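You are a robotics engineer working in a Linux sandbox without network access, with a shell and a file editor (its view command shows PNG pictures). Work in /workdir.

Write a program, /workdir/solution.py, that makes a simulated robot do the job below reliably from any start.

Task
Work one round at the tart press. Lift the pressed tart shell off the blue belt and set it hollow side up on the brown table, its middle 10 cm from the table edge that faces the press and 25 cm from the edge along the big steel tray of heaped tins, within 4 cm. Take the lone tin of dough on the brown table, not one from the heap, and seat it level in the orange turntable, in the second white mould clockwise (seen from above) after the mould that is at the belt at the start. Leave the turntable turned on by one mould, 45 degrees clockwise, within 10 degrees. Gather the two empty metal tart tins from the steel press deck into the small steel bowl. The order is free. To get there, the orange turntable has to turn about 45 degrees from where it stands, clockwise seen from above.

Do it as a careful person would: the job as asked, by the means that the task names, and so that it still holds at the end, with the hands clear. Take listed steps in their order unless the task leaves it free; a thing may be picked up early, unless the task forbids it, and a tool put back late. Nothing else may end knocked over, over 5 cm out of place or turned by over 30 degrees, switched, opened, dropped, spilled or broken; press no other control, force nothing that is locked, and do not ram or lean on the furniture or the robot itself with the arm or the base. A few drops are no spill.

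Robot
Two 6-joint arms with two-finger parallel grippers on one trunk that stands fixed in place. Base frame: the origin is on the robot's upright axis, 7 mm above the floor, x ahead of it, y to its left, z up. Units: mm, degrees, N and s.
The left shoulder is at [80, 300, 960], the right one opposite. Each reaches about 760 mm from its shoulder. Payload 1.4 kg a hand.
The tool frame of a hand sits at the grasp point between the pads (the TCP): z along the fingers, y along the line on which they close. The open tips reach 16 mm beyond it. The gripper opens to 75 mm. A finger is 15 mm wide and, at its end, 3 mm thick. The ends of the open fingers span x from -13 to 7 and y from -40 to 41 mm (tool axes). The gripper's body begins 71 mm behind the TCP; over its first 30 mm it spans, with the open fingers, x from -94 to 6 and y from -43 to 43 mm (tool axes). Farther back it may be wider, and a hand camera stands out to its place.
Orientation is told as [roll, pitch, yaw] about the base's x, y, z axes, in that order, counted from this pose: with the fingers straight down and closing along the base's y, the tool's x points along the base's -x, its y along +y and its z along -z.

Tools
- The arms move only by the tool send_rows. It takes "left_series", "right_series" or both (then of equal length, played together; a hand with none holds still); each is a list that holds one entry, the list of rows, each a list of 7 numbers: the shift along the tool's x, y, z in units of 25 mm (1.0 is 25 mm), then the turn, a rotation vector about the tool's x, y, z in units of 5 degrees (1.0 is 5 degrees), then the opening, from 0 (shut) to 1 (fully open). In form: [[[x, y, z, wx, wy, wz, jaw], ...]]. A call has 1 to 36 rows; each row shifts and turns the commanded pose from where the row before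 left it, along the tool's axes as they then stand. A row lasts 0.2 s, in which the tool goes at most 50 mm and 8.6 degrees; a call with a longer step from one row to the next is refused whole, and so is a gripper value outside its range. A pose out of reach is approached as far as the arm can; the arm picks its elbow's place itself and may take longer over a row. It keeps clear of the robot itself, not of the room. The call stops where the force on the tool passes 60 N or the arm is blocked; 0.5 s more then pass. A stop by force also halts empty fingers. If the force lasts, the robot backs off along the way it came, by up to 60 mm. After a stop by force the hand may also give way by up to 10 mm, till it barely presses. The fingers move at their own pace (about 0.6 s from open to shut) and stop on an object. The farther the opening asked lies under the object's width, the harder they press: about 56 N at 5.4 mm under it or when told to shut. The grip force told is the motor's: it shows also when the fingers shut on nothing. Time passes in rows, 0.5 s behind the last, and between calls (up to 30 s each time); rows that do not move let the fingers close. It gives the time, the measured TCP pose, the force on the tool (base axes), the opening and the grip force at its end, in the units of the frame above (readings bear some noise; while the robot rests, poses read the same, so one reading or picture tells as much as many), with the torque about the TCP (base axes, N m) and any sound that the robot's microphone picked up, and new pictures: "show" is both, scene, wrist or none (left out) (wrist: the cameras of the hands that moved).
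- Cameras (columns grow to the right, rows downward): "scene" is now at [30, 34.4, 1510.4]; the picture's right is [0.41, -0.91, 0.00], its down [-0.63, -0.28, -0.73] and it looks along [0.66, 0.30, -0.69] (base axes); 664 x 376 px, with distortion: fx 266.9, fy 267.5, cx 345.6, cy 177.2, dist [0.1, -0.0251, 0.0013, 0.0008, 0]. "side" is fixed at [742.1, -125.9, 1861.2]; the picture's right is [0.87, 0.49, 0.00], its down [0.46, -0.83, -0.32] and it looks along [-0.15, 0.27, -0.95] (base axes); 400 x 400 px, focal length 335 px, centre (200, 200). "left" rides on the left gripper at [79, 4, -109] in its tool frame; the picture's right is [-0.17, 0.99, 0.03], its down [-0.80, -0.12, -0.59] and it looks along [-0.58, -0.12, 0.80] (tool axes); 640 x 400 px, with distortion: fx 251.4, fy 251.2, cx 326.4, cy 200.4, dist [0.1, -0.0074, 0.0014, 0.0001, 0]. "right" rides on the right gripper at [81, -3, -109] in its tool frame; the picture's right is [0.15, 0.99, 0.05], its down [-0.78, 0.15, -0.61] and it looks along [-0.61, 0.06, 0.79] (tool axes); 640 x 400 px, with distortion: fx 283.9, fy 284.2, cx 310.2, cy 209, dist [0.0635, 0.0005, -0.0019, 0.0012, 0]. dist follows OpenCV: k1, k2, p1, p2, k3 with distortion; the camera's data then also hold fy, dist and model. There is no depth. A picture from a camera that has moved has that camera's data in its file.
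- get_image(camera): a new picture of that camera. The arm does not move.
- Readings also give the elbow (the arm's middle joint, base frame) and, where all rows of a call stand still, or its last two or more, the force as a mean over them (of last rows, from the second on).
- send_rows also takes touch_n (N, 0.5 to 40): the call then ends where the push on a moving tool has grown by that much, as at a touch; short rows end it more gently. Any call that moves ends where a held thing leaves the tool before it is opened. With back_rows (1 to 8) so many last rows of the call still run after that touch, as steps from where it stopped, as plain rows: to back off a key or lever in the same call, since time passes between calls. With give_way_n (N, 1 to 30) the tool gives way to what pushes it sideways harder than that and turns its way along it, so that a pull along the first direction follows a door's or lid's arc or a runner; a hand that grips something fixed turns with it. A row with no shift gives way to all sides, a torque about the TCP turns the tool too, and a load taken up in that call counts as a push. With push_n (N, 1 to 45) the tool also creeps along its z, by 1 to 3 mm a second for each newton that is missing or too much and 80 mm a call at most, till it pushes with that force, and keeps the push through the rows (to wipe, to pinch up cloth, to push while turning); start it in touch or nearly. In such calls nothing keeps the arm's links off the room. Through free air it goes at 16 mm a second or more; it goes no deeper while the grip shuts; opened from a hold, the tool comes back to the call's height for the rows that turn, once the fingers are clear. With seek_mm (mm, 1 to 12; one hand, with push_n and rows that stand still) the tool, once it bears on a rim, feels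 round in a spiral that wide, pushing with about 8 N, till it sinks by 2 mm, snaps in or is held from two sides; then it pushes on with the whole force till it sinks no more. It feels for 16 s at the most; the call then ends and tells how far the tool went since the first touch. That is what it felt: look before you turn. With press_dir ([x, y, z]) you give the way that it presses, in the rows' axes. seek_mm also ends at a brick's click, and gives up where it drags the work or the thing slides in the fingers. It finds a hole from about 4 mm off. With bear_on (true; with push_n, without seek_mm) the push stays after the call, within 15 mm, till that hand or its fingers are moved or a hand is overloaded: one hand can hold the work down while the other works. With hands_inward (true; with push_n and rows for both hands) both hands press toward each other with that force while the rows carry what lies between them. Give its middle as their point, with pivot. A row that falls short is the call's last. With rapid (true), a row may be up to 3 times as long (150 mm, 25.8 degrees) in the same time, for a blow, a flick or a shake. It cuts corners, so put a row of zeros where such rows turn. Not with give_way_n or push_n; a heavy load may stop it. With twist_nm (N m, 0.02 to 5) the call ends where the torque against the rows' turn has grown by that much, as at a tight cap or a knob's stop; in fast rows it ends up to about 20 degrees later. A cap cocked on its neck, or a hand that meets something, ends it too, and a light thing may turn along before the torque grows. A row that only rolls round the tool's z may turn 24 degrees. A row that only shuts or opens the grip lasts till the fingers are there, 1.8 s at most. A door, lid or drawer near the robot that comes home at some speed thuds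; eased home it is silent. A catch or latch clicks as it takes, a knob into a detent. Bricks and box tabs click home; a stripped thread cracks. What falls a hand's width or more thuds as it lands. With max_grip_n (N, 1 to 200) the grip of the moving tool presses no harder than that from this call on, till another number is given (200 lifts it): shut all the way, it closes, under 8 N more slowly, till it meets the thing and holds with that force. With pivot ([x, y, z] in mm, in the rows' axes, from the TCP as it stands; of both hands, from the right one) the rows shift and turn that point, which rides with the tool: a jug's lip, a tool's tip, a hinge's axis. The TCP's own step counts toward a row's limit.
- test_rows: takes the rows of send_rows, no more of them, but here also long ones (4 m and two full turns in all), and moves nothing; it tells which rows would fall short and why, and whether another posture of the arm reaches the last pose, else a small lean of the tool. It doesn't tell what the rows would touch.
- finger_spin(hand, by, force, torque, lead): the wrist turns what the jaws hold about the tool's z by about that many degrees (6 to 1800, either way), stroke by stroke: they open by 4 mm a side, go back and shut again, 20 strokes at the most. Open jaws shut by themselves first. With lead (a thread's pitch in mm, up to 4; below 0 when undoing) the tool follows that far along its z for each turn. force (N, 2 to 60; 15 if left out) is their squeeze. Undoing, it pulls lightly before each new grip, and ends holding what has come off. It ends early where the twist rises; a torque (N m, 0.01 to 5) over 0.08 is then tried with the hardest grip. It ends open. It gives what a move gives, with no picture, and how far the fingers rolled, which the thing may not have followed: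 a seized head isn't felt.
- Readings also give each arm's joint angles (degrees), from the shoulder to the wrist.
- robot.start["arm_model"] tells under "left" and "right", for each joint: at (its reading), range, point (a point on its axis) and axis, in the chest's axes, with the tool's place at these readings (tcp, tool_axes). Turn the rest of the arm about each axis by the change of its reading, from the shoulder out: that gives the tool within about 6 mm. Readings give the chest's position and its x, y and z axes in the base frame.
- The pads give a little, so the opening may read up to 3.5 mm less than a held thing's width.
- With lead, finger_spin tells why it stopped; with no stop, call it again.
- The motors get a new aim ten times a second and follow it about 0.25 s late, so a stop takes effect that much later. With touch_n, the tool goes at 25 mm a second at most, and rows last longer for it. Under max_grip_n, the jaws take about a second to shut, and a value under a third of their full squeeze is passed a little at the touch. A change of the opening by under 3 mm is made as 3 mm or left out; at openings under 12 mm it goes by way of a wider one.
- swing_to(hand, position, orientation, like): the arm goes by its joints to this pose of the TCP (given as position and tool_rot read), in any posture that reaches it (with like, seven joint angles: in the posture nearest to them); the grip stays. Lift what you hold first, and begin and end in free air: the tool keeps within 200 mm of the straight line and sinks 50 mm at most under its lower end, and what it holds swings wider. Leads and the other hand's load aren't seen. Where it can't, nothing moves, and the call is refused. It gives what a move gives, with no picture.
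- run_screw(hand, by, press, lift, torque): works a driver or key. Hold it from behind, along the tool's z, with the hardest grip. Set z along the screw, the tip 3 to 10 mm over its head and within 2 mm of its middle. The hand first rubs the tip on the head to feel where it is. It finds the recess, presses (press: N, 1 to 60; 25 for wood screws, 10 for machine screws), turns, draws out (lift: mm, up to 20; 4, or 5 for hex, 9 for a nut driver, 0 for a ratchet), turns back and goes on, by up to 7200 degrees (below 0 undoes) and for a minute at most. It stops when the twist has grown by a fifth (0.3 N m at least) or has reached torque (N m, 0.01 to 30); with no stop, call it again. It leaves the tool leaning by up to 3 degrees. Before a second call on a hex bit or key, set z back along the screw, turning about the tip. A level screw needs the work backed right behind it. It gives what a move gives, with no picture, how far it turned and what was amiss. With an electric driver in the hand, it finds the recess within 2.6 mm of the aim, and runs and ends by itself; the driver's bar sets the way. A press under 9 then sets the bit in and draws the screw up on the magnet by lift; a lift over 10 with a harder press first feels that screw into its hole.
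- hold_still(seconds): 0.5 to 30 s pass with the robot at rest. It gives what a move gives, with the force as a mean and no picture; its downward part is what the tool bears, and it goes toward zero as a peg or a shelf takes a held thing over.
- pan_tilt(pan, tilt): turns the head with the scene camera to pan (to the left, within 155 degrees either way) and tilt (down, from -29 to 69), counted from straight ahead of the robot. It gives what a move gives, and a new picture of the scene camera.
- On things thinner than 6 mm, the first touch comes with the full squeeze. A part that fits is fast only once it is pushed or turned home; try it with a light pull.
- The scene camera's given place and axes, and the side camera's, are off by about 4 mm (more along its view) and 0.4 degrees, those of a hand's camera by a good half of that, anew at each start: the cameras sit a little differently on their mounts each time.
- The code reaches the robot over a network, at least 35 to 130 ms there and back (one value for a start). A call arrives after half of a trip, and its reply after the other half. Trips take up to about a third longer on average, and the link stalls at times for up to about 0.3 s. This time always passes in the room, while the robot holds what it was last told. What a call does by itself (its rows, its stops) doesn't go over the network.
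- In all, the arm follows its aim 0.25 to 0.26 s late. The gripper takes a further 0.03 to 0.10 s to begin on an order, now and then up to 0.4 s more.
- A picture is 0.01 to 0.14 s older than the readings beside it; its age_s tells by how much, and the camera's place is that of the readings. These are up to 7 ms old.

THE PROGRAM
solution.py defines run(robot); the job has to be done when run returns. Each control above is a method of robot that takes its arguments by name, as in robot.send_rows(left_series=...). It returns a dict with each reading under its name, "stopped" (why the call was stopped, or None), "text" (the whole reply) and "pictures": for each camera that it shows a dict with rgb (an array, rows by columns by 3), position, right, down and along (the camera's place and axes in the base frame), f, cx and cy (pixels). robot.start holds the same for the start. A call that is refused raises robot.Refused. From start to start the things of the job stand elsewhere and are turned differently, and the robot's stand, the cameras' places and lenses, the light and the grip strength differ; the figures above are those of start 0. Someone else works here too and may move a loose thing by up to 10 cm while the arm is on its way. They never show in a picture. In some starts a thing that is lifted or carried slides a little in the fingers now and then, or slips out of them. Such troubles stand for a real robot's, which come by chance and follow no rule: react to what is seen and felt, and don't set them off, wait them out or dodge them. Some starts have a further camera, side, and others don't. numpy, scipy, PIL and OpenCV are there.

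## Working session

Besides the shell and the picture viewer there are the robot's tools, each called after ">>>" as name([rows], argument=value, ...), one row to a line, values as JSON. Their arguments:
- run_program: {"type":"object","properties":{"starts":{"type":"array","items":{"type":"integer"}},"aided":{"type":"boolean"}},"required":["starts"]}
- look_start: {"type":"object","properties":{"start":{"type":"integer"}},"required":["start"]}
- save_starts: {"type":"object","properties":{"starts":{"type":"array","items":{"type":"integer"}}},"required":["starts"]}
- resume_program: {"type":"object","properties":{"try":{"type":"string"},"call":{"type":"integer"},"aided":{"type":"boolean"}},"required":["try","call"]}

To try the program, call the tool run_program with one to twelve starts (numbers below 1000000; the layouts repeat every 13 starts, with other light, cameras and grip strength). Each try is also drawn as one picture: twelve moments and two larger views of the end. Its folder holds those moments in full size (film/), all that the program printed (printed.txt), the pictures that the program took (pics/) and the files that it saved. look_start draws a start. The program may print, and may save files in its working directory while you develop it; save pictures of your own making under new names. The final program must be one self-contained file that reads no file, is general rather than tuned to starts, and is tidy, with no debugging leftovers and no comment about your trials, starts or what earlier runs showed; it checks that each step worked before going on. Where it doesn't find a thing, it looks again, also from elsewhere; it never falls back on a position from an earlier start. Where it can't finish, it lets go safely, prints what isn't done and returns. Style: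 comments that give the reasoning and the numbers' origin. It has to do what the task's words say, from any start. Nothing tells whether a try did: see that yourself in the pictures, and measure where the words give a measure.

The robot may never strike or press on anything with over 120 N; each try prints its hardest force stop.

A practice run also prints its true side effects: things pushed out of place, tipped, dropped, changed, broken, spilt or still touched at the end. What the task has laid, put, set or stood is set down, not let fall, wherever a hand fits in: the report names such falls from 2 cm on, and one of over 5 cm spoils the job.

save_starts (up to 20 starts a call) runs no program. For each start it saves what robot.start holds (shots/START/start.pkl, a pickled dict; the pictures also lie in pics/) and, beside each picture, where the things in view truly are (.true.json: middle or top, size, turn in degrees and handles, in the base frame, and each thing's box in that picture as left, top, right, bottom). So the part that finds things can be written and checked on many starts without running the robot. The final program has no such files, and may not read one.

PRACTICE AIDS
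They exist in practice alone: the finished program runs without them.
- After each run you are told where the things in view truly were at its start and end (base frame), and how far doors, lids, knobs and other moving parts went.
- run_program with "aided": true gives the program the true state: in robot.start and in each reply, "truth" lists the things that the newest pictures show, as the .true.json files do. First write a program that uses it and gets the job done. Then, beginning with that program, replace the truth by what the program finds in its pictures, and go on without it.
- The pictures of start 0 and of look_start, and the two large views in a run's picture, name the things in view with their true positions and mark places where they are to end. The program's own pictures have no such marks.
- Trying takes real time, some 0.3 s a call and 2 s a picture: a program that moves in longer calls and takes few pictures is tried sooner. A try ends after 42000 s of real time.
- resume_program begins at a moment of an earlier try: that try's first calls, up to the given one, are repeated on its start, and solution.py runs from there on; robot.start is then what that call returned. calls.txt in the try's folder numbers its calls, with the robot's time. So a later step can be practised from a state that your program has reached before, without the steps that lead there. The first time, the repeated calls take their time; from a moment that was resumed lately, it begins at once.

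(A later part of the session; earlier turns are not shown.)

```bash
cd /workdir && ls && cat build.sh && wc -l src/*.py && cat src/p1_base.py src/p2_vision.py
```

```text
bench.py
build.sh
e1.py
e2.py
e3.py
e4.py
e5.py
e6.py
ed.py
lay.py
lib0.py
mkbench.py
mon.py
moves.py
old
pics
replay.py
runs
shots
sm.py
smoke.py
solution.py
src
start0
summ.py
t1.py
t10.py
t11.py
t12.py
t13.py
t14.py
t15.py
t16.py
t17.py
t18.py
t19.py
t2.py
t20.py
t21.py
t22.py
t23.py
t3.py
t4.py
t5.py
t6.py
t7.py
t8.py
t9.py
tmp
vis0.py
vis1.py
#!/bin/sh
# build.sh [final]
cd /workdir
if [ "$1" = final ]; then cat src/p[1-6]_*.py > solution.py; else cat src/p[1-6]_*.py src/dev.py $1 > solution.py; fi
python3 -c "exec(open('solution.py').read())"
   56 src/dev.py
  118 src/p1_base.py
  235 src/p2_vision.py
  314 src/p3_arm.py
  174 src/p4_room.py
  288 src/p5_hand.py
  237 src/p6_round.py
 1422 total
"""One round at the tart press.

The head camera maps the work place. The arms' readings are degrees off, so each
arm learns its own errors from the round things that its hand camera sees, and
looks again from close by before every grip and every release.

Units are mm, degrees and N. A pose is a 4 x 4 matrix in the base frame.
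"""
from contextlib import suppress
from dataclasses import dataclass
from functools import partial
from itertools import product

import cv2
import numpy as np
from scipy.ndimage import gaussian_filter, map_coordinates
from scipy.optimize import least_squares
from scipy.spatial.transform import Rotation

X, Y, Z = np.eye(3)


class Trouble(Exception):
    """A step did not work out; the text tells what was seen or felt."""


class Lost(Trouble):
    """A thing was not found from any side, so another try is of no use."""


# ---------------------------------------------------------------- geometry

def length(vectors):
    return np.linalg.norm(vectors, axis=-1)


def unit(vectors):
    return vectors / (length(vectors)[..., None] + 1e-12)


def dot(a, b):
    return np.sum(a * b, axis=-1)


def level(vectors):
    """The horizontal part."""
    return vectors * np.array([1.0, 1.0, 0.0])


def bearing(vectors):
    return np.degrees(np.arctan2(vectors[..., 1], vectors[..., 0]))


def angle_between(a, b):
    return np.degrees(np.arccos(np.clip(dot(unit(a), unit(b)), -1, 1)))


def wrap(degrees, period=360.0):
    return (degrees + period / 2) % period - period / 2


def turn(axis, degrees):
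    """The rotation about a unit axis; an array of angles gives a stack of them."""
    angle = np.radians(degrees)[..., None, None]
    cross = np.cross(np.eye(3), axis)
    return np.eye(3) + np.sin(angle) * cross + (1 - np.cos(angle)) * (cross @ cross)


def facing(normal):
    """The least rotation that takes z to the normal."""
    return turn(unit(np.cross(Z, normal) + 1e-9 * X), angle_between(Z, normal))


def pose(position, rotation=np.eye(3)):
    position = np.asarray(position, float)
    matrix = np.zeros(np.broadcast_shapes(position.shape[:-1], rotation.shape[:-2]) + (4, 4))
    matrix[..., :3, :3], matrix[..., :3, 3], matrix[..., 3, 3] = rotation, position, 1
    return matrix


def shifted(frame, shift):
    return pose(frame[..., :3, 3] + shift, frame[..., :3, :3])


def straight(start, end, count):
    """That many poses on the straight way from start to end, without start."""
    spin = Rotation.from_matrix(start[:3, :3].T @ end[:3, :3]).as_rotvec()
    shares = np.linspace(0, 1, count + 1)[1:, None]
    return pose(start[:3, 3] + shares * (end - start)[:3, 3],
                start[:3, :3] @ Rotation.from_rotvec(shares * spin).as_matrix())


def out_of(frame, points):
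    """Points given in a frame (or in each of a stack of frames), in its parent's axes."""
    origin = frame[..., None, :3, 3] if frame.ndim > 2 else frame[:3, 3]
    return np.asarray(points, float) @ np.swapaxes(frame[..., :3, :3], -1, -2) + origin


def into(frame, points):
    return (points - frame[:3, 3]) @ frame[:3, :3]


def circle(radius, count):
    return turn(Z, np.arange(count) * 360 / count) @ (radius * X)


FINGERS_DOWN = np.diag([-1.0, 1.0, -1.0])


def aim(azimuth, pitch, roll=0.0):
    """Tool axes with the fingers toward the azimuth, pitch below level; roll 0 has level jaws."""
    return turn(Z, azimuth) @ turn(Y, pitch - 90.0) @ FINGERS_DOWN @ turn(Z, roll)


def choices(*ranges):
    """All combinations of the ranges, as one array for each range."""
    return np.array(list(product(*ranges)), float).T


# ---------------------------------------------------------------- pictures

@dataclass(frozen=True)
class Line:
    """A circle that shows on a round thing, at some depth under its rim."""
    radius: float
    depth: float
    channel: str
    mark: str    # "bright", "dark" or "outline"


@dataclass(frozen=True)
class Kind:
    """A kind of round thing: a dish that narrows from its rim to its foot."""
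    name: str
    radius: float
    foot: float
    height: float
    pastry: bool
    vagueness: float    # the share by which its size in a picture varies with the light
    lines: tuple

    @property
    def outline(self):
        return np.r_[circle(self.radius, 20), circle(self.foot, 12) - self.height * Z]


# The sizes are the equipment's, as measured in calibrated hand pictures.
PIN = Kind("ejector pin", 14.0, 14.0, 0.0, False, 0.012, (Line(13.95, 0, "grey", "dark"),))
MOULD = Kind("mould", 49.0, 49.0, 31.0, False, 0.04, (Line(44.0, 0, "blue", "bright"),))
TIN = Kind("empty tin", 35.0, 21.0, 12.5, False, 0.045,
           (Line(33.2, 0, "grey", "bright"), Line(20.0, 11.0, "grey", "bright")))
DOUGH = Kind("tin of dough", 35.3, 21.0, 13.0, True, 0.02, (Line(33.6, 0, "blue", "bright"),))
BOWL = Kind("bowl", 50.5, 35.5, 60.5, False, 0.012, (Line(49.3, 0, "blue", "bright"),))
SHELL = Kind("tart shell", 35.2, 23.0, 13.5, True, 0.02, (Line(35.2, 0, "pastry", "outline"),))


@dataclass
class Sighting:
    """The middle of a rim, the way its hollow faces, and how well it showed (0 to 1)."""
    centre: np.ndarray
    normal: np.ndarray
    score: float

    @property
    def frame(self):
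        return pose(self.centre, facing(self.normal))


# A rim in full view scores 0.7 to 0.95, a half hidden one over 0.5, chance circles up to 0.58.
SURE, LIKELY = 0.64, 0.5


class Picture:
    """A picture with its camera's pose and lens."""

    def __init__(self, data, place=None):
        self.place = given_place(data) if place is None else place
        self.focal = np.array([data["f"], data.get("fy", data["f"])])
        self.middle = np.array([data["cx"], data["cy"]])
        self.distortion = data.get("dist", np.zeros(5))
        # Logarithms make edges and hues independent of the exposure; the 12
        # grey levels added keep the grain in dark parts from counting.
        smooth = gaussian_filter(np.asarray(data["rgb"], np.float32), (0.6, 0.6, 0))
        red, green, blue = np.moveaxis(np.log(smooth + 12), -1, 0)
        self.channels = {"grey": (red + green + blue) / 3, "blue": blue,
                         "redness": red - green, "yellowness": green - blue,
                         "pastry": np.maximum(smooth[..., 1] - smooth[..., 2], 0) / 60}
        self.hidden = np.zeros(red.shape, np.uint8)

    @property
    def eye(self):
        return self.place[:3, 3]

    def pixels(self, points):
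        x, y, depth = np.moveaxis(into(self.place, points), -1, 0)
        x, y = x / np.maximum(depth, 1e-3), y / np.maximum(depth, 1e-3)
        k1, k2, p1, p2, k3 = self.distortion
        r2 = np.minimum(x * x + y * y, 3)    # the polynomial folds back outside the picture
        gain = 1 + r2 * (k1 + r2 * (k2 + r2 * k3)) + 2 * np.clip(p1 * y + p2 * x, -0.1, 0.1)
        return np.stack([x * gain + p2 * r2, y * gain + p1 * r2], -1) * self.focal + self.middle

    def at_height(self, point, height):
        """Where the line of sight through a point has that height."""
        return self.eye + (point - self.eye) * (height - self.eye[2]) / (point - self.eye)[2]

    def values(self, channel, pixels):
        return map_coordinates(self.channels[channel], [pixels[..., 1], pixels[..., 0]],
                               order=1, mode="nearest")

    def colour(self, channel, points):
        return self.values(channel, self.pixels(points))

    def shows(self, points):
        pixels = self.pixels(points)
        inner = np.clip(pixels, 3, np.array(self.hidden.shape[::-1]) - 4)
        column, row = np.moveaxis(np.round(inner).astype(int), -1, 0)
        return (pixels == inner).all(-1) & (self.hidden[row, column] == 0)

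    def hide(self, corners):
        """Leave out what lies behind a convex body."""
        outline = np.clip(self.pixels(corners), -5000, 5000).astype(np.int32)
        cv2.fillConvexPoly(self.hidden, cv2.convexHull(outline), 1)

    def snap(self, pixels, normals, reach, channel, mark):
        """Slide each pixel along its normal to the strongest mark; gives places and strengths."""
        tries = pixels[:, None] + normals[:, None] * np.arange(-reach, reach + 0.1, 0.25)[:, None]

        def contrast(way):
            def at(offset):
                return self.values(channel, tries + offset * way[:, None])

            if mark == "outline":
                return at(-0.7) - at(0.7)
            return (2 * at(0) - at(-1.5) - at(1.5)) * (1 if mark == "bright" else -1)

        # Specks and lines that cross have as much contrast lengthwise, and drop out.
        strength = contrast(normals) - np.abs(contrast(across(normals)))
        return tries[np.arange(len(pixels)), strength.argmax(1)], strength.max(1)

    def rings(self, kind, near, reach, normal, share):
        """The likeliest places for the kind's rim within reach of a point, in the plane through it.

        The picture is laid onto the plane of each line, where that is a circle.
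        The score is 1 when edges run along it all round, 0 on plain or random ground.
        """
        frame, step = pose(near, facing(normal)), kind.radius / 28
        grid = plane_grid(reach + 1.2 * kind.radius, step)
        spokes = plane_grid(33, 1) @ [1, 1j, 0]
        scores, in_view, whole = 0, 0, 0
        for line in kind.lines:
            points = out_of(frame, grid - line.depth * Z)
            flat = self.colour(line.channel, points)
            seen = cv2.erode(self.shows(points).astype(np.uint8), np.ones((3, 3)))
            slope = gaussian_filter(flat, 1, order=(0, 1)) + 1j * gaussian_filter(flat, 1, order=(1, 0))
            # Squaring drops the edges' sign; slopes under 1.5 % a step are mostly grain.
            edges = seen * slope ** 2 / (np.abs(slope) ** 2 + 0.015 ** 2)
            band = np.exp(-((np.abs(spokes) - line.radius / step) / 1.5) ** 2 / 2)
            band *= self.unmasked(kind, line, frame, line.radius * unit(plane_grid(33, 1)) - line.depth * Z)
            kernel = band * np.exp(2j * np.angle(spokes))
            scores += cv2.filter2D(edges.real, -1, kernel.real) + cv2.filter2D(edges.imag, -1, kernel.imag)
            in_view, whole = in_view + cv2.filter2D(seen.astype(float), -1, band), whole + band.sum()
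        scores *= (length(grid) <= reach) / np.maximum(in_view, share * whole)
        found = []
        for _ in range(3 + int(reach / 20)):
            best = grid.reshape(-1, 3)[scores.argmax()]
            found.append(Sighting(out_of(frame, best), normal, scores.max()))
            scores *= length(grid - best) > kind.radius / 4
        return found

    def unmasked(self, kind, line, frame, points):
        """Which of a line's points, given in the dish's frame, show through its opening."""
        eye = into(frame, self.eye)
        crossing = eye + (points - eye) * eye[2] / (eye[2] + line.depth)
        return (line.depth == 0) | (length(crossing) < kind.radius - 4)

    def refine(self, kind, rough, lean, share):
        """Fit a dish's place and lean to its lines; the score is the share of them that is found."""
        circles = np.array([circle(line.radius, 72) - line.depth * Z for line in kind.lines])

        def frame(fit):
            return pose(fit[:3], facing(rough.normal) @ turn(X, fit[3]) @ turn(Y, fit[4]))

        def trace(line, points, reach):
            pixels = self.pixels(out_of(frame(fit), points))
            normals = across(unit(np.roll(pixels, -1, 0) - np.roll(pixels, 1, 0)))
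            normals *= np.sign(np.sum(normals * (pixels - pixels.mean(0))))
            marks, strength = self.snap(pixels, normals, reach, line.channel, line.mark)
            in_view = self.shows(out_of(frame(fit), points)) & self.unmasked(kind, line, frame(fit), points)
            return marks, normals, in_view, in_view & (strength > 0.03)

        def misses(trial):
            pixels = dot(self.pixels(out_of(frame(trial), circles[found])) - marks[found], normals[found])
            return np.r_[pixels / 0.7, 3 * trial[3:] / lean]

        fit = np.r_[rough.centre, 0, 0]
        for reach in (5, 3, 2, 1):
            marks, normals, in_view, found = map(np.array, zip(*[
                trace(line, points, reach) for line, points in zip(kind.lines, circles)]))
            if found.sum() < 12 or reach == 1:
                break
            fit = least_squares(misses, fit, loss="cauchy", ftol=1e-3).x
        return Sighting(fit[:3], frame(fit)[:3, 2], found.sum() / max(in_view.sum(), 54 * share))

    def find(self, kind, near, reach, least=SURE, share=1.0, normal=Z, lean=3.0):
        """The kind's dishes within reach of a point, the best first.

        A dish loses score where less than that share of it is in view.
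        """
        found = []
        for rough in self.rings(kind, near, reach, normal, share):
            if rough.score < least - 0.2:
                break
            fine = self.refine(kind, rough, lean, share)
            fine.score = (rough.score + fine.score) / 2
            # A rim's size tells its distance to some percent; much more off is another circle.
            fits = abs(length(fine.centre - self.eye) / length(rough.centre - self.eye) - 1) < 0.15
            if fine.score > least and fits and self.holds_pastry(kind, fine) == kind.pastry:
                found.append(fine)
        return distinct(found, kind.radius)

    def weigh(self, kind, sighting, expected, doubt):
        """Move a sighting along its line of sight to the weighted mean of seen and expected distance."""
        seen, ray = length(sighting.centre - self.eye), unit(sighting.centre - self.eye)
        share = 1 / (1 + (doubt / (kind.vagueness * seen)) ** 2)
        sighting.centre = sighting.centre + share * dot(expected - sighting.centre, ray) * ray

    def holds_pastry(self, kind, sighting):
        disc = np.concatenate([circle(share * kind.radius, 16) for share in (0.2, 0.4, 0.6)])
        return np.median(self.colour("yellowness", out_of(sighting.frame, disc))) > 0.35


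def distinct(sightings, apart):
    """The sightings by falling score, less those that repeat a better one."""
    ranked = sorted(sightings, key=lambda sighting: -sighting.score)
    return [one for rank, one in enumerate(ranked)
            if all(length(one.centre - better.centre) > apart for better in ranked[:rank])]


def across(directions):
    """Picture directions turned by a quarter."""
    return directions[..., ::-1] * [1, -1]


def given_place(data):
    axes = np.array([data["right"], data["down"], data["along"]]).T
    return pose(data["position"], Rotation.from_matrix(axes).as_matrix())


def plane_grid(half, step):
    """A square of points in the plane z = 0, rows along y."""
    ticks = step * np.arange(-int(half / step), int(half / step) + 1)
    x, y = np.meshgrid(ticks, ticks)
    return np.stack([x, y, 0 * x], -1).astype(float)
```

```bash
cd /workdir && cat src/p3_arm.py
```

```text
# ---------------------------------------------------------------- the arm

OPEN = 75.0
TIP = np.array([-1.0, 0.0, 16.0])    # midway between the finger ends, in the tool frame


class Chain:
    """An arm's kinematics as the readings have them.

    The angles used here are: azimuth, shoulder from upright, elbow from straight,
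    wrist pitch from straight, wrist swing to the left, and roll.
    """
    # The arm model's ranges in these angles, less 3 degrees. The elbow stays bent,
    # since rows fall short at the least error when the arm is straight.
    LOW = np.array([-145.0, -85.0, 14.0, -71.0, -85.0, -115.0])
    HIGH = np.array([145.0, 115.0, 158.0, 98.0, 85.0, 115.0])

    def __init__(self, model, chest):
        point, axis = np.array(model["point"]) + chest, np.array(model["axis"])
        wrist = point[5] + axis[5] * dot(point[6] - point[5], axis[5])
        self.base = np.array([point[0, 0], point[0, 1], point[1, 2]])
        self.links = length(np.diff([self.base, point[1], point[3], point[4], wrist], axis=0))
        self.tool = np.array(model["tool_axes"]) @ (np.array(model["tcp"]) + chest - wrist)

    def forward(self, joints):
        angles = np.moveaxis(joints, -1, 0)
        axes = turn(Z, angles[0])
        place = self.base + self.links[0] * axes[..., 0]
        for link in (1, 2, 3):
            axes = axes @ turn(Y, angles[link])
            place = place + self.links[link] * axes[..., 2]
        axes = axes @ turn(X, -angles[4]) @ turn(Z, angles[5])
        return pose(place + axes @ self.tool, axes)

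    def inverse(self, tool):
        """The angles for a pose, elbow up; toward a pose out of reach the arm is all but straight."""
        neck, upper, fore, knuckle = self.links
        fingers, back = tool[..., :3, 2], tool[..., :3, 0]
        wrist = tool[..., :3, 3] - tool[..., :3, :3] @ self.tool - self.base
        ahead = unit(level(wrist))
        swing = np.arcsin(np.clip(dot(fingers, np.cross(Z, ahead)), -1, 1))
        pitch = np.arctan2(dot(fingers, ahead), fingers[..., 2]) % (2 * np.pi)
        far = dot(wrist, ahead) - neck - knuckle * np.sin(pitch)
        high = wrist[..., 2] - knuckle * np.cos(pitch)
        elbow = np.arccos(np.clip((far ** 2 + high ** 2 - upper ** 2 - fore ** 2)
                                  / (2 * upper * fore), -1, 0.978))
        shoulder = np.arctan2(far, high) - np.arctan2(fore * np.sin(elbow),
                                                      upper + fore * np.cos(elbow))
        unrolled = ahead * np.cos(pitch)[..., None] - Z * np.sin(pitch)[..., None]
        roll = np.arctan2(dot(np.cross(unrolled, back), fingers), dot(unrolled, back))
        angles = [np.radians(bearing(wrist)), shoulder, elbow, pitch - shoulder - elbow, swing, roll]
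        return np.degrees(np.stack(angles, -1))


class Calibration:
    """Where the hand truly is for given readings, fitted to all that its camera has seen.

    The unknowns are an offset and a gain for each joint, the wrist's droop under
    the gripper's weight, a shift that also takes up the head camera's error, and
    how far each rim truly lies beside the place where it was first believed to be.
    """
    # The spreads follow from the stated 2 to 6 degrees at the hand. Its own
    # weight bends the arm down by a degree or two and some millimetres.
    SPREAD = np.r_[1.0, 1.5, 1.5, 2.5, 2.5, 3.0, [0.015] * 6, 1.0, 8.0, 8.0, 8.0]
    USUAL = np.r_[np.zeros(12), 1.5, 0.0, 0.0, -5.0]
    MID_POSTURE = np.array([0.0, 45.0, 50.0, 60.0, 0.0, 0.0])

    def __init__(self, chain):
        self.chain = chain
        self.errors = self.USUAL.copy()
        self.landmarks = {}
        self.sightings = []

    def deflection(self, joints, errors):
        angles = errors[:6] + errors[6:12] * (joints - self.MID_POSTURE)
        angles[..., 3] += errors[12] * np.sin(np.radians(joints[..., 1:4].sum(-1)))
        return angles

    def tool(self, joints, errors=None):
        errors = self.errors if errors is None else errors
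        return shifted(self.chain.forward(joints + self.deflection(joints, errors)), errors[13:])

    def joints(self, tool):
        true = self.chain.inverse(shifted(tool, -self.errors[13:]))
        joints = true
        for _ in range(3):
            joints = true - self.deflection(joints, self.errors)
        return joints

    def add(self, joints, eye, seen, spot):
        """Note where a resting rim was seen from a posture, by the calibration so far."""
        number = self.landmarks.setdefault(spot, (len(self.landmarks), spot.centre, spot.doubt))[0]
        distance, ray = length(seen - eye), unit(seen - eye)
        along = np.outer(ray, ray)
        # The direction is good to a pixel and the millimetre of play in the joints.
        # As the elbow straightens beyond 35 degrees, the hand strays by half a millimetre a degree.
        play = 1 + max(35 - joints[2], 0) / 2
        weight = (np.eye(3) - along) / (play + distance / 400) + along / (play + spot.kind.vagueness * distance)
        self.sightings.append((joints, np.r_[into(self.tool(joints), seen), 1], number, weight))

    def fit(self):
        joints, seen, numbers, weights = map(np.array, zip(*self.sightings))
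        _, believed, doubts = map(np.array, zip(*self.landmarks.values()))
        count = len(self.errors)

        def misses(unknowns):
            places = believed + doubts[:, None] * unknowns[count:].reshape(-1, 2) @ [X, Y]
            tools = self.tool(joints, self.USUAL + self.SPREAD * unknowns[:count])
            miss = np.einsum("nij,nj->ni", tools, seen)[:, :3] - places[numbers]
            return np.r_[np.einsum("nij,nj->ni", weights, miss).ravel(), unknowns]

        start = np.r_[(self.errors - self.USUAL) / self.SPREAD, np.zeros(2 * len(doubts))]
        best = least_squares(misses, start, loss="soft_l1", f_scale=1.5, ftol=1e-5).x
        self.errors = self.USUAL + self.SPREAD * best[:count]


def finger_corners(opening, side):
    """A finger's wedge in the tool frame, as the pictures show it: four corners at each of three levels."""
    sections = ((16, -8, 7, 3), (-12, -26, 7, 7), (-65, -94, 7, 28))    # z, x from, x to, thickness
    return np.array([[(x, side * (opening / 2 + y), z) for x in (low, high) for y in (0, thick)]
                     for z, low, high, thick in sections], float)


class Arm:
    """One arm, commanded in true poses."""
    # Friction lets each joint rest about this far short of its command (from the readings).
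    FRICTION = np.array([0.2, 0.75, 0.3, 0.35, 0.38, 0.3])

    def __init__(self, robot, side):
        self.robot, self.side = robot, side
        start = robot.start
        self.chain = Chain(start["arm_model"][side], np.array(start["chest position"]))
        self.calibration = Calibration(self.chain)
        self.read(start)
        camera = start["pictures"][side]
        self.given_mount = np.linalg.inv(self.reading) @ given_place(camera)
        self.mount = self.given_mount
        self.finger_pictures = []
        self.command = self.joints
        self.command_known = False
        self.opening = min(self.width, OPEN)

    # What the arm knows

    def read(self, reply):
        angles = Rotation.from_euler("xyz", reply[self.side + "_tool_rot"], degrees=True)
        self.reading = pose(reply[self.side + "_position"], angles.as_matrix() @ FINGERS_DOWN)
        self.joints = self.chain.inverse(self.reading)
        self.width = reply[self.side + "_grip_width"]
        self.force = np.array(reply[self.side + "_wrist_force"])
        self.reply = reply

    @property
    def tool(self):
        return self.calibration.tool(self.joints)

    @property
    def presses(self):
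        """Whether the hand bears down on something; friction alone shows as up to 4 N upward."""
        return self.force[2] > 6

    def azimuth(self, points):
        return bearing(points - self.chain.base)

    def strain(self, tools):
        """A cost for poses near the joints' limits, infinite for those that leave no room to correct.

        Under 45 degrees at the elbow the arm's height scatters by millimetres,
        and at 24 degrees it can reach only 7 mm farther.
        """
        joints = self.calibration.joints(tools)
        free = ((joints > Chain.LOW + 3) & (joints < Chain.HIGH - 3)).all(-1) & (joints[..., 2] > 24)
        return np.where(free, np.maximum(45 - joints[..., 2], 0) / 7, np.inf)

    def outline(self, opening):
        """Points over the fingers, the gripper's body and the camera, in the tool frame."""
        parts = []
        for side in (1, -1):
            end, neck, root = finger_corners(opening, side)
            parts += [*np.linspace(end, neck, 8), *np.linspace(neck, root, 12)[1:]]
        parts.append(choices((-94, -44, 6), (-50, 0, 50), (-71, -100)).T)
        parts += [circle(40, 8) + [-44, 0, z] for z in (-130, -170)]
        # The camera is a cube of some 26 mm behind its lens.
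        parts.append(out_of(self.mount, choices((-13, 13), (-13, 13), (-24, 2)).T))
        return np.concatenate(parts)

    # Looking

    def look(self):
        data = self.robot.get_image(camera=self.side)["pictures"][self.side]
        if self.width > OPEN - 1 and len(self.finger_pictures) < 5:
            self.finger_pictures.append(Picture(data, self.given_mount))
            self.fit_mount()
        self.joints = self.chain.inverse(given_place(data) @ np.linalg.inv(self.given_mount))
        tool = self.tool
        picture = Picture(data, tool @ self.mount)
        for side in (1, -1):
            picture.hide(out_of(tool, finger_corners(self.width, side).reshape(-1, 3)))
        picture.hide(out_of(tool, choices((-95, 9), (-70, 70), (-110, -64)).T))
        picture.hidden = cv2.dilate(picture.hidden, np.ones((7, 7)))
        return picture

    def fit_mount(self):
        """Find the camera's place on the hand, given only to 2 or 3 mm, from the open fingers' outline."""
        # The outline of a finger from its root round the tip, from the pad's plane;
        # it is the mean over many cameras, whose own errors cancel.
        corners = np.array([[6, 19.2, -42], [6, 6.9, -12.5], [6, 2.7, 11],
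                            [0, 0, 18], [-14, 0, 8.1], [-26, 0, -10.2]]) + Y * OPEN / 2
        lens = self.finger_pictures[0]
        points, inward = [], []
        for side, first in product((1, -1), (0, 1, 3, 4)):
            ends = corners[first:first + 2] * [1, side, 1]
            points += list(np.linspace(*ends, 10)[1:-1])
            inward += [side * across(unit(np.diff(lens.pixels(ends), axis=0)[0]))] * 8
        points, inward = np.array(points), np.array(inward)
        shifts = plane_grid(6, 0.5).reshape(-1, 3) @ self.given_mount[:3, :3].T
        pixels = lens.pixels(points - shifts[:, None])
        contrast = sum(np.clip(picture.values("grey", pixels - 1.5 * inward)
                               - picture.values("grey", pixels + 1.5 * inward), -0.3, 0.3)
                       for picture in self.finger_pictures)
        shift = shifts[contrast.sum(1).argmax()]
        for reach in (3, 2):
            marks, strength = map(np.array, zip(*[
                picture.snap(lens.pixels(points - shift), inward, reach, "grey", "outline")
                for picture in self.finger_pictures]))
            shift = least_squares(
                lambda s: np.r_[2 * dot(lens.pixels(points - s) - marks, inward)[strength > 0.06], s],
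                shift, loss="soft_l1").x
        self.mount = shifted(self.given_mount, shift)

    # Moving

    def send(self, rows, **options):
        """Play rows of shift and turn; a stop or a row that falls short is trouble."""
        rows = [[*map(float, row), self.opening / OPEN] for row in rows]
        for first in range(0, len(rows), 36):
            reply = self.robot.send_rows(**{self.side + "_series": [rows[first:first + 36]]}, **options)
            self.read(reply)
            if reply["stopped"] or "out of reach" in reply["text"]:
                self.command, self.command_known = self.joints, False
                raise Trouble(f"the {self.side} arm stopped: {reply['stopped'] or 'out of reach'}")

    def anchor(self):
        """Rows are relative, and a stop leaves the command unknown; a swing on the spot sets it anew."""
        if self.command_known:
            return
        here, reply = self.joints, self.reply
        with suppress(self.robot.Refused):    # the readings then stand for it, good to a degree
            self.read(self.robot.swing_to(hand=self.side, position=reply[self.side + "_position"],
                                          orientation=reply[self.side + "_tool_rot"],
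                                          like=reply[self.side + "_joint angles"]))
            self.command, self.command_known = here, True

    def follow(self, postures, speed):
        """Go through postures at a speed in mm/s.

        The rows are laid out by the joints, so all lie within reach, and they
        start and end slowly, so that the soft arm does not swing past its aim.
        """
        corners = np.vstack([self.command, np.clip(postures, Chain.LOW, Chain.HIGH)])
        way = np.concatenate([np.linspace(a, b, 20) for a, b in zip(corners, corners[1:])])
        steps = self.rows_along(way)
        rows_needed = np.maximum(25 * length(steps[:, :3]) / (0.2 * speed), 5 * length(steps[:, 3:]) / 8)
        progress = np.r_[0, np.cumsum(rows_needed)]
        pace = np.r_[0.5, np.ones(int(progress[-1])), 0.6, 0.25]
        stops = np.r_[0, np.cumsum(pace)] / pace.sum() * progress[-1]
        path = np.stack([np.interp(stops, progress, angles) for angles in way.T], -1)
        self.command = corners[-1]
        self.send(self.rows_along(path))

    def rows_along(self, postures):
        tools = self.chain.forward(postures)
        steps = np.linalg.inv(tools[:-1]) @ tools[1:]
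        return np.c_[steps[:, :3, 3] / 25, Rotation.from_matrix(steps[:, :3, :3]).as_rotvec(degrees=True) / 5]

    def slide(self, tool, speed=60.0):
        """Go to a pose along a straight line."""
        line = self.calibration.joints(straight(self.tool, tool, 8))
        # A joint that has to move is led by most of its friction.
        moves = np.diff(np.vstack([self.joints, line]), axis=0) * len(line)
        self.follow(line + 0.8 * np.clip(moves, -self.FRICTION, self.FRICTION), speed)

    def settle(self, tool, tolerance=1.8, tries=4):
        """Nudge the command until the fingertips have got to the pose."""
        goal = self.calibration.joints(tool)
        for _ in range(tries):
            if length(out_of(self.tool, TIP) - out_of(tool, TIP)) < tolerance or self.presses:
                break
            miss, lag = goal - self.joints, self.command - self.joints
            # A joint that is short keeps the lead it has shown to need, but not so much
            # that it would press on anything. One that is there is left at ease.
            lead = np.sign(miss) * np.clip(lag * np.sign(miss), 0.7 * self.FRICTION, 2 * self.FRICTION)
            self.follow([np.where(np.abs(miss) > 0.2 * self.FRICTION, goal + lead, goal + lag / 2)], 40.0)

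    def land(self, tool, back):
        """Go to a pose short of which the hand may touch down, and ease back till it hardly presses."""
        self.slide(tool, 30.0)
        self.settle(tool, tolerance=2.5, tries=2)
        for _ in range(4):
            if not self.presses:
                break
            # Where it is stiffest, the arm gives by a millimetre for 3 N.
            tool = shifted(tool, self.force[2] / 4 * unit(back))
            self.follow([self.calibration.joints(tool)], 40.0)

    def set_jaws(self, opening, force=None):
        """Open or shut the fingers, and wait for them: a limited grip takes over a second."""
        self.opening = opening
        if force is None:
            self.send(np.zeros((3, 6)))
        else:
            self.send(np.zeros((8, 6)), max_grip_n=force)
```

```bash
cd /workdir && cat src/p4_room.py
```

```text
# ---------------------------------------------------------------- the work place

# The press's build in its own frame: the origin is on the turntable's axis at the
# level of deck and table, x runs along the belt and y away from the operator.
# Measured in pictures from several sides; boxes are x from, to, y from, to, top.
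DECK = (-260, 282, -224, 85, 0)
TABLE = (369, 900, -440, 85, 0)
BELT = (195, 540, -52, 85, 77.5)    # its top at x = 0; it falls by BELT_SLOPE
BELT_SLOPE = 0.05
BELT_END = (560, 900, -50, 85, 30)  # where shells of earlier rounds lie
FITTINGS = (
    (195, 275, -67, -50, 60),       # guide bar before the belt
    (300, 560, -88, -50, 35),       # the belt's knob and foot
    BELT_END,
    (30, 110, 10, 85, 100),         # sweep arm
    (-260, 900, 85, 700, 900),      # column, guard, cylinder, controls and trays behind
    (320, 1100, -1000, -445, 100),  # the tray of heaped tins
)
PLATE_RADIUS, PLATE_TOP = 186.0, 39.0
MOULD_CIRCLE, MOULD_FLOOR, MOULD_TOP = 135.0, 57.5, 70.0
BOWL_FLOOR = 4.5


@dataclass(eq=False)
class Spot:
    """Where a dish rests: its rim's middle, and the doubt of that sideways (infinite: to be sought)."""
    kind: Kind
    centre: np.ndarray
    doubt: float
    missed: bool = False    # whether a close picture has failed to show it


class Room:
    """The map of the work place, made from a head picture."""

    def __init__(self, picture):
        axis, mould_bearing = self.find_turntable(picture)
        corner, heading = self.find_table(picture, pose(axis, turn(Z, self.find_belt(picture, axis))))
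        self.frame = pose(axis, turn(Z, heading))
        self.axis, self.level = axis, axis[2]
        self.shell_goal = corner + turn(Z, heading) @ [100.0, 250.0, SHELL.height]
        # Two moulds clockwise from the one that lies nearest to the belt's direction.
        self.first_bearing = heading + wrap(mould_bearing - heading, 45) - 90
        self.set_turn(0.0, doubt=1.0)
        self.things = {}
        self.tins_in_bowl = 0

    @staticmethod
    def find_turntable(picture):
        """The foot of its axis and the bearing of a mould; the moulds' spacing gives the height."""
        floor_plan = plane_grid(1200, 8) + 850 * Z    # any bench height will do to begin with
        orange = (picture.shows(floor_plan) & (picture.colour("redness", floor_plan) > 0.27)
                  & (picture.colour("yellowness", floor_plan) > 0.65))
        near = floor_plan.reshape(-1, 3)[gaussian_filter(orange.astype(float), 12).argmax()] + 20 * Z
        moulds = [mould.centre for mould in picture.find(MOULD, near, 240)]
        if len(moulds) < 4:
            raise Trouble("the turntable is not in view")

        def spokes(fit):
            return np.array([picture.at_height(mould, fit[2]) for mould in moulds]) - fit

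        fit = least_squares(lambda f: length(spokes(f)) - MOULD_CIRCLE, near, loss="soft_l1")
        true = np.abs(fit.fun) < 4
        if true.sum() < 4:
            raise Trouble("the moulds seen do not form the turntable's circle")
        phase = np.angle(np.exp(8j * np.radians(bearing(spokes(fit.x)[true]))).sum(), deg=True) / 8
        return fit.x - MOULD_TOP * Z, phase

    @staticmethod
    def find_belt(picture, axis):
        """The belt's direction, to a degree or two; its middle lies 2.7 degrees to the left of that."""
        around = plane_grid(600, 5)
        points = axis + around + 58 * Z
        blueness = -picture.colour("redness", points) - picture.colour("yellowness", points)
        blue = picture.shows(points) & (blueness > 0.8) & (length(around) < 600)
        if blue.sum() * 5 ** 2 < 15000:    # under half of its area
            raise Trouble("the belt is not in view")
        return bearing(around[blue].mean(0)) - 2.7

    @staticmethod
    def find_table(picture, frame):
        """The corner between the edge that faces the press and the edge along the tray, and its heading."""
        # Seen from the robot, the brown ends at the board's lower edges, 11 mm under its top.
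        edges = np.r_[np.linspace(20 * Y, 320 * Y, 30), np.linspace(20 * X, 320 * X, 30)] - 11 * Z
        outward = np.repeat([-X, -Y], 30, axis=0)

        def pixels(fit, points):
            return picture.pixels(out_of(frame @ pose([*fit[:2], 0], turn(Z, fit[2])), points))

        fit = np.array([TABLE[0], TABLE[2], 0.0])
        for reach in (16, 4):
            normals = across(unit(pixels(fit, edges + np.cross(Z, outward)) - pixels(fit, edges)))
            normals *= np.sign(dot(normals, pixels(fit, edges + outward) - pixels(fit, edges)))[:, None]
            marks, strength = picture.snap(pixels(fit, edges), normals, reach, "redness", "outline")
            best = least_squares(lambda f: dot(pixels(f, edges) - marks, normals), fit, loss="soft_l1")
            fit = best.x
        if ((np.abs(best.fun) < 1.5) & (strength > 0.04)).reshape(2, -1).mean(1).min() < 0.5:
            raise Trouble("the table's edges are not in view")
        return out_of(frame, [*fit[:2], 0]), bearing(frame[:3, 0]) + fit[2]

    def set_turn(self, turned, doubt):
        """Note how far clockwise the turntable has gone; the mould for the tin comes first."""
        self.turned = turned
        self.moulds = out_of(pose(self.axis + MOULD_TOP * Z, turn(Z, self.first_bearing - turned)),
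                             circle(MOULD_CIRCLE, 8))
        self.pins = [Spot(PIN, mould + (MOULD_FLOOR - MOULD_TOP) * Z, doubt) for mould in self.moulds]

    def within(self, box, points, margin=0.0):
        x, y, _ = np.moveaxis(into(self.frame, points), -1, 0)
        return (x > box[0] - margin) & (x < box[1] + margin) & (y > box[2] - margin) & (y < box[3] + margin)

    def ground(self, points, margin=0.0):
        """The height of the furniture under points, all of it widened by a margin."""
        tops = np.where(self.within(BELT, points, margin),
                        BELT[4] - BELT_SLOPE * into(self.frame, points)[..., 0], -self.level)
        for box in (DECK, TABLE, *FITTINGS):
            tops = np.where(self.within(box, points, margin), np.maximum(tops, box[4]), tops)
        spokes = level(points - self.axis)
        aside = wrap(bearing(spokes) - self.first_bearing + self.turned, 45)
        off_mould = np.abs(length(spokes) * np.exp(1j * np.radians(aside)) - MOULD_CIRCLE)
        recess = np.interp(off_mould + margin, (23, 37), (MOULD_FLOOR, MOULD_TOP))
        turntable = np.where(off_mould < MOULD.radius + margin, recess, PLATE_TOP)
        return self.level + np.where(length(spokes) < PLATE_RADIUS + margin, np.maximum(tops, turntable), tops)

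    def headroom(self, points, margin, ignore=None):
        """How high points are over the furniture and over the things that stand on it."""
        tops = self.ground(points, margin)
        for spot in self.things.values():
            if spot is not ignore and np.isfinite(spot.doubt):
                kind, rim = spot.kind, spot.centre[2]
                floor = self.level + BOWL_FLOOR + TIN.height * self.tins_in_bowl if kind is BOWL else rim
                off = length(level(points - spot.centre))
                dish = np.interp(off + margin, (kind.foot - 2, kind.radius - 2), (floor, rim))
                tops = np.where(off < kind.radius + margin, np.maximum(tops, dish), tops)
        return points[..., 2] - tops

    def screened(self, eyes, point):
        """For each eye, the share of a small dish at the point that furniture hides."""
        rim = point + circle(TIN.radius, 8)
        sights = np.linspace(rim, eyes[:, None], 12)[1:]
        return (sights[..., 2] < self.ground(sights)).any(0).mean(-1)

    def may_rest(self, kind, point):
        """Whether a thing of this round can lie there, rather than one that only looks like it."""
        if length(level(point - self.axis)) < PLATE_RADIUS:
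            return kind is DOUGH
        places = (DECK, TABLE, BELT) if kind is SHELL else (DECK, TABLE)
        return any(self.within(box, point) for box in places) and not self.within(BELT_END, point)

    def search(self, picture, kind, near, reach):
        """The resting dishes of a kind around a point; where one is expected, less of it need show."""
        if reach < kind.radius:
            heights, least, share = [near[2]], LIKELY, 0.5
        else:
            heights, least, share = self.level + kind.height + np.array([0, 37, 62] if kind.pastry else [0]), SURE, 1.0
        found = []
        for height in heights:
            for one in picture.find(kind, level(near) + height * Z, reach, least, share):
                rests = self.ground(picture.at_height(one.centre, height)) + kind.height
                # The camera's height is known to 2 mm, which tells the distance the better the steeper it looks.
                picture.weigh(kind, one, picture.at_height(one.centre, rests), 2 / unit(picture.eye - one.centre)[2])
                if abs(rests - height) < 14 and self.may_rest(kind, one.centre):
                    found.append(one)
        return distinct(found, kind.radius)

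    def note(self, name, kind, centre, doubt):
        """Enter where a thing rests; if it has not moved, it stays the same landmark."""
        centre = level(centre) + (max(self.ground(centre), self.level) + kind.height) * Z
        known = self.things.get(name)
        if known and np.isfinite(known.doubt + doubt) and length(centre - known.centre) < 10:
            known.centre = centre
        else:
            self.things[name] = Spot(kind, centre, doubt)
```

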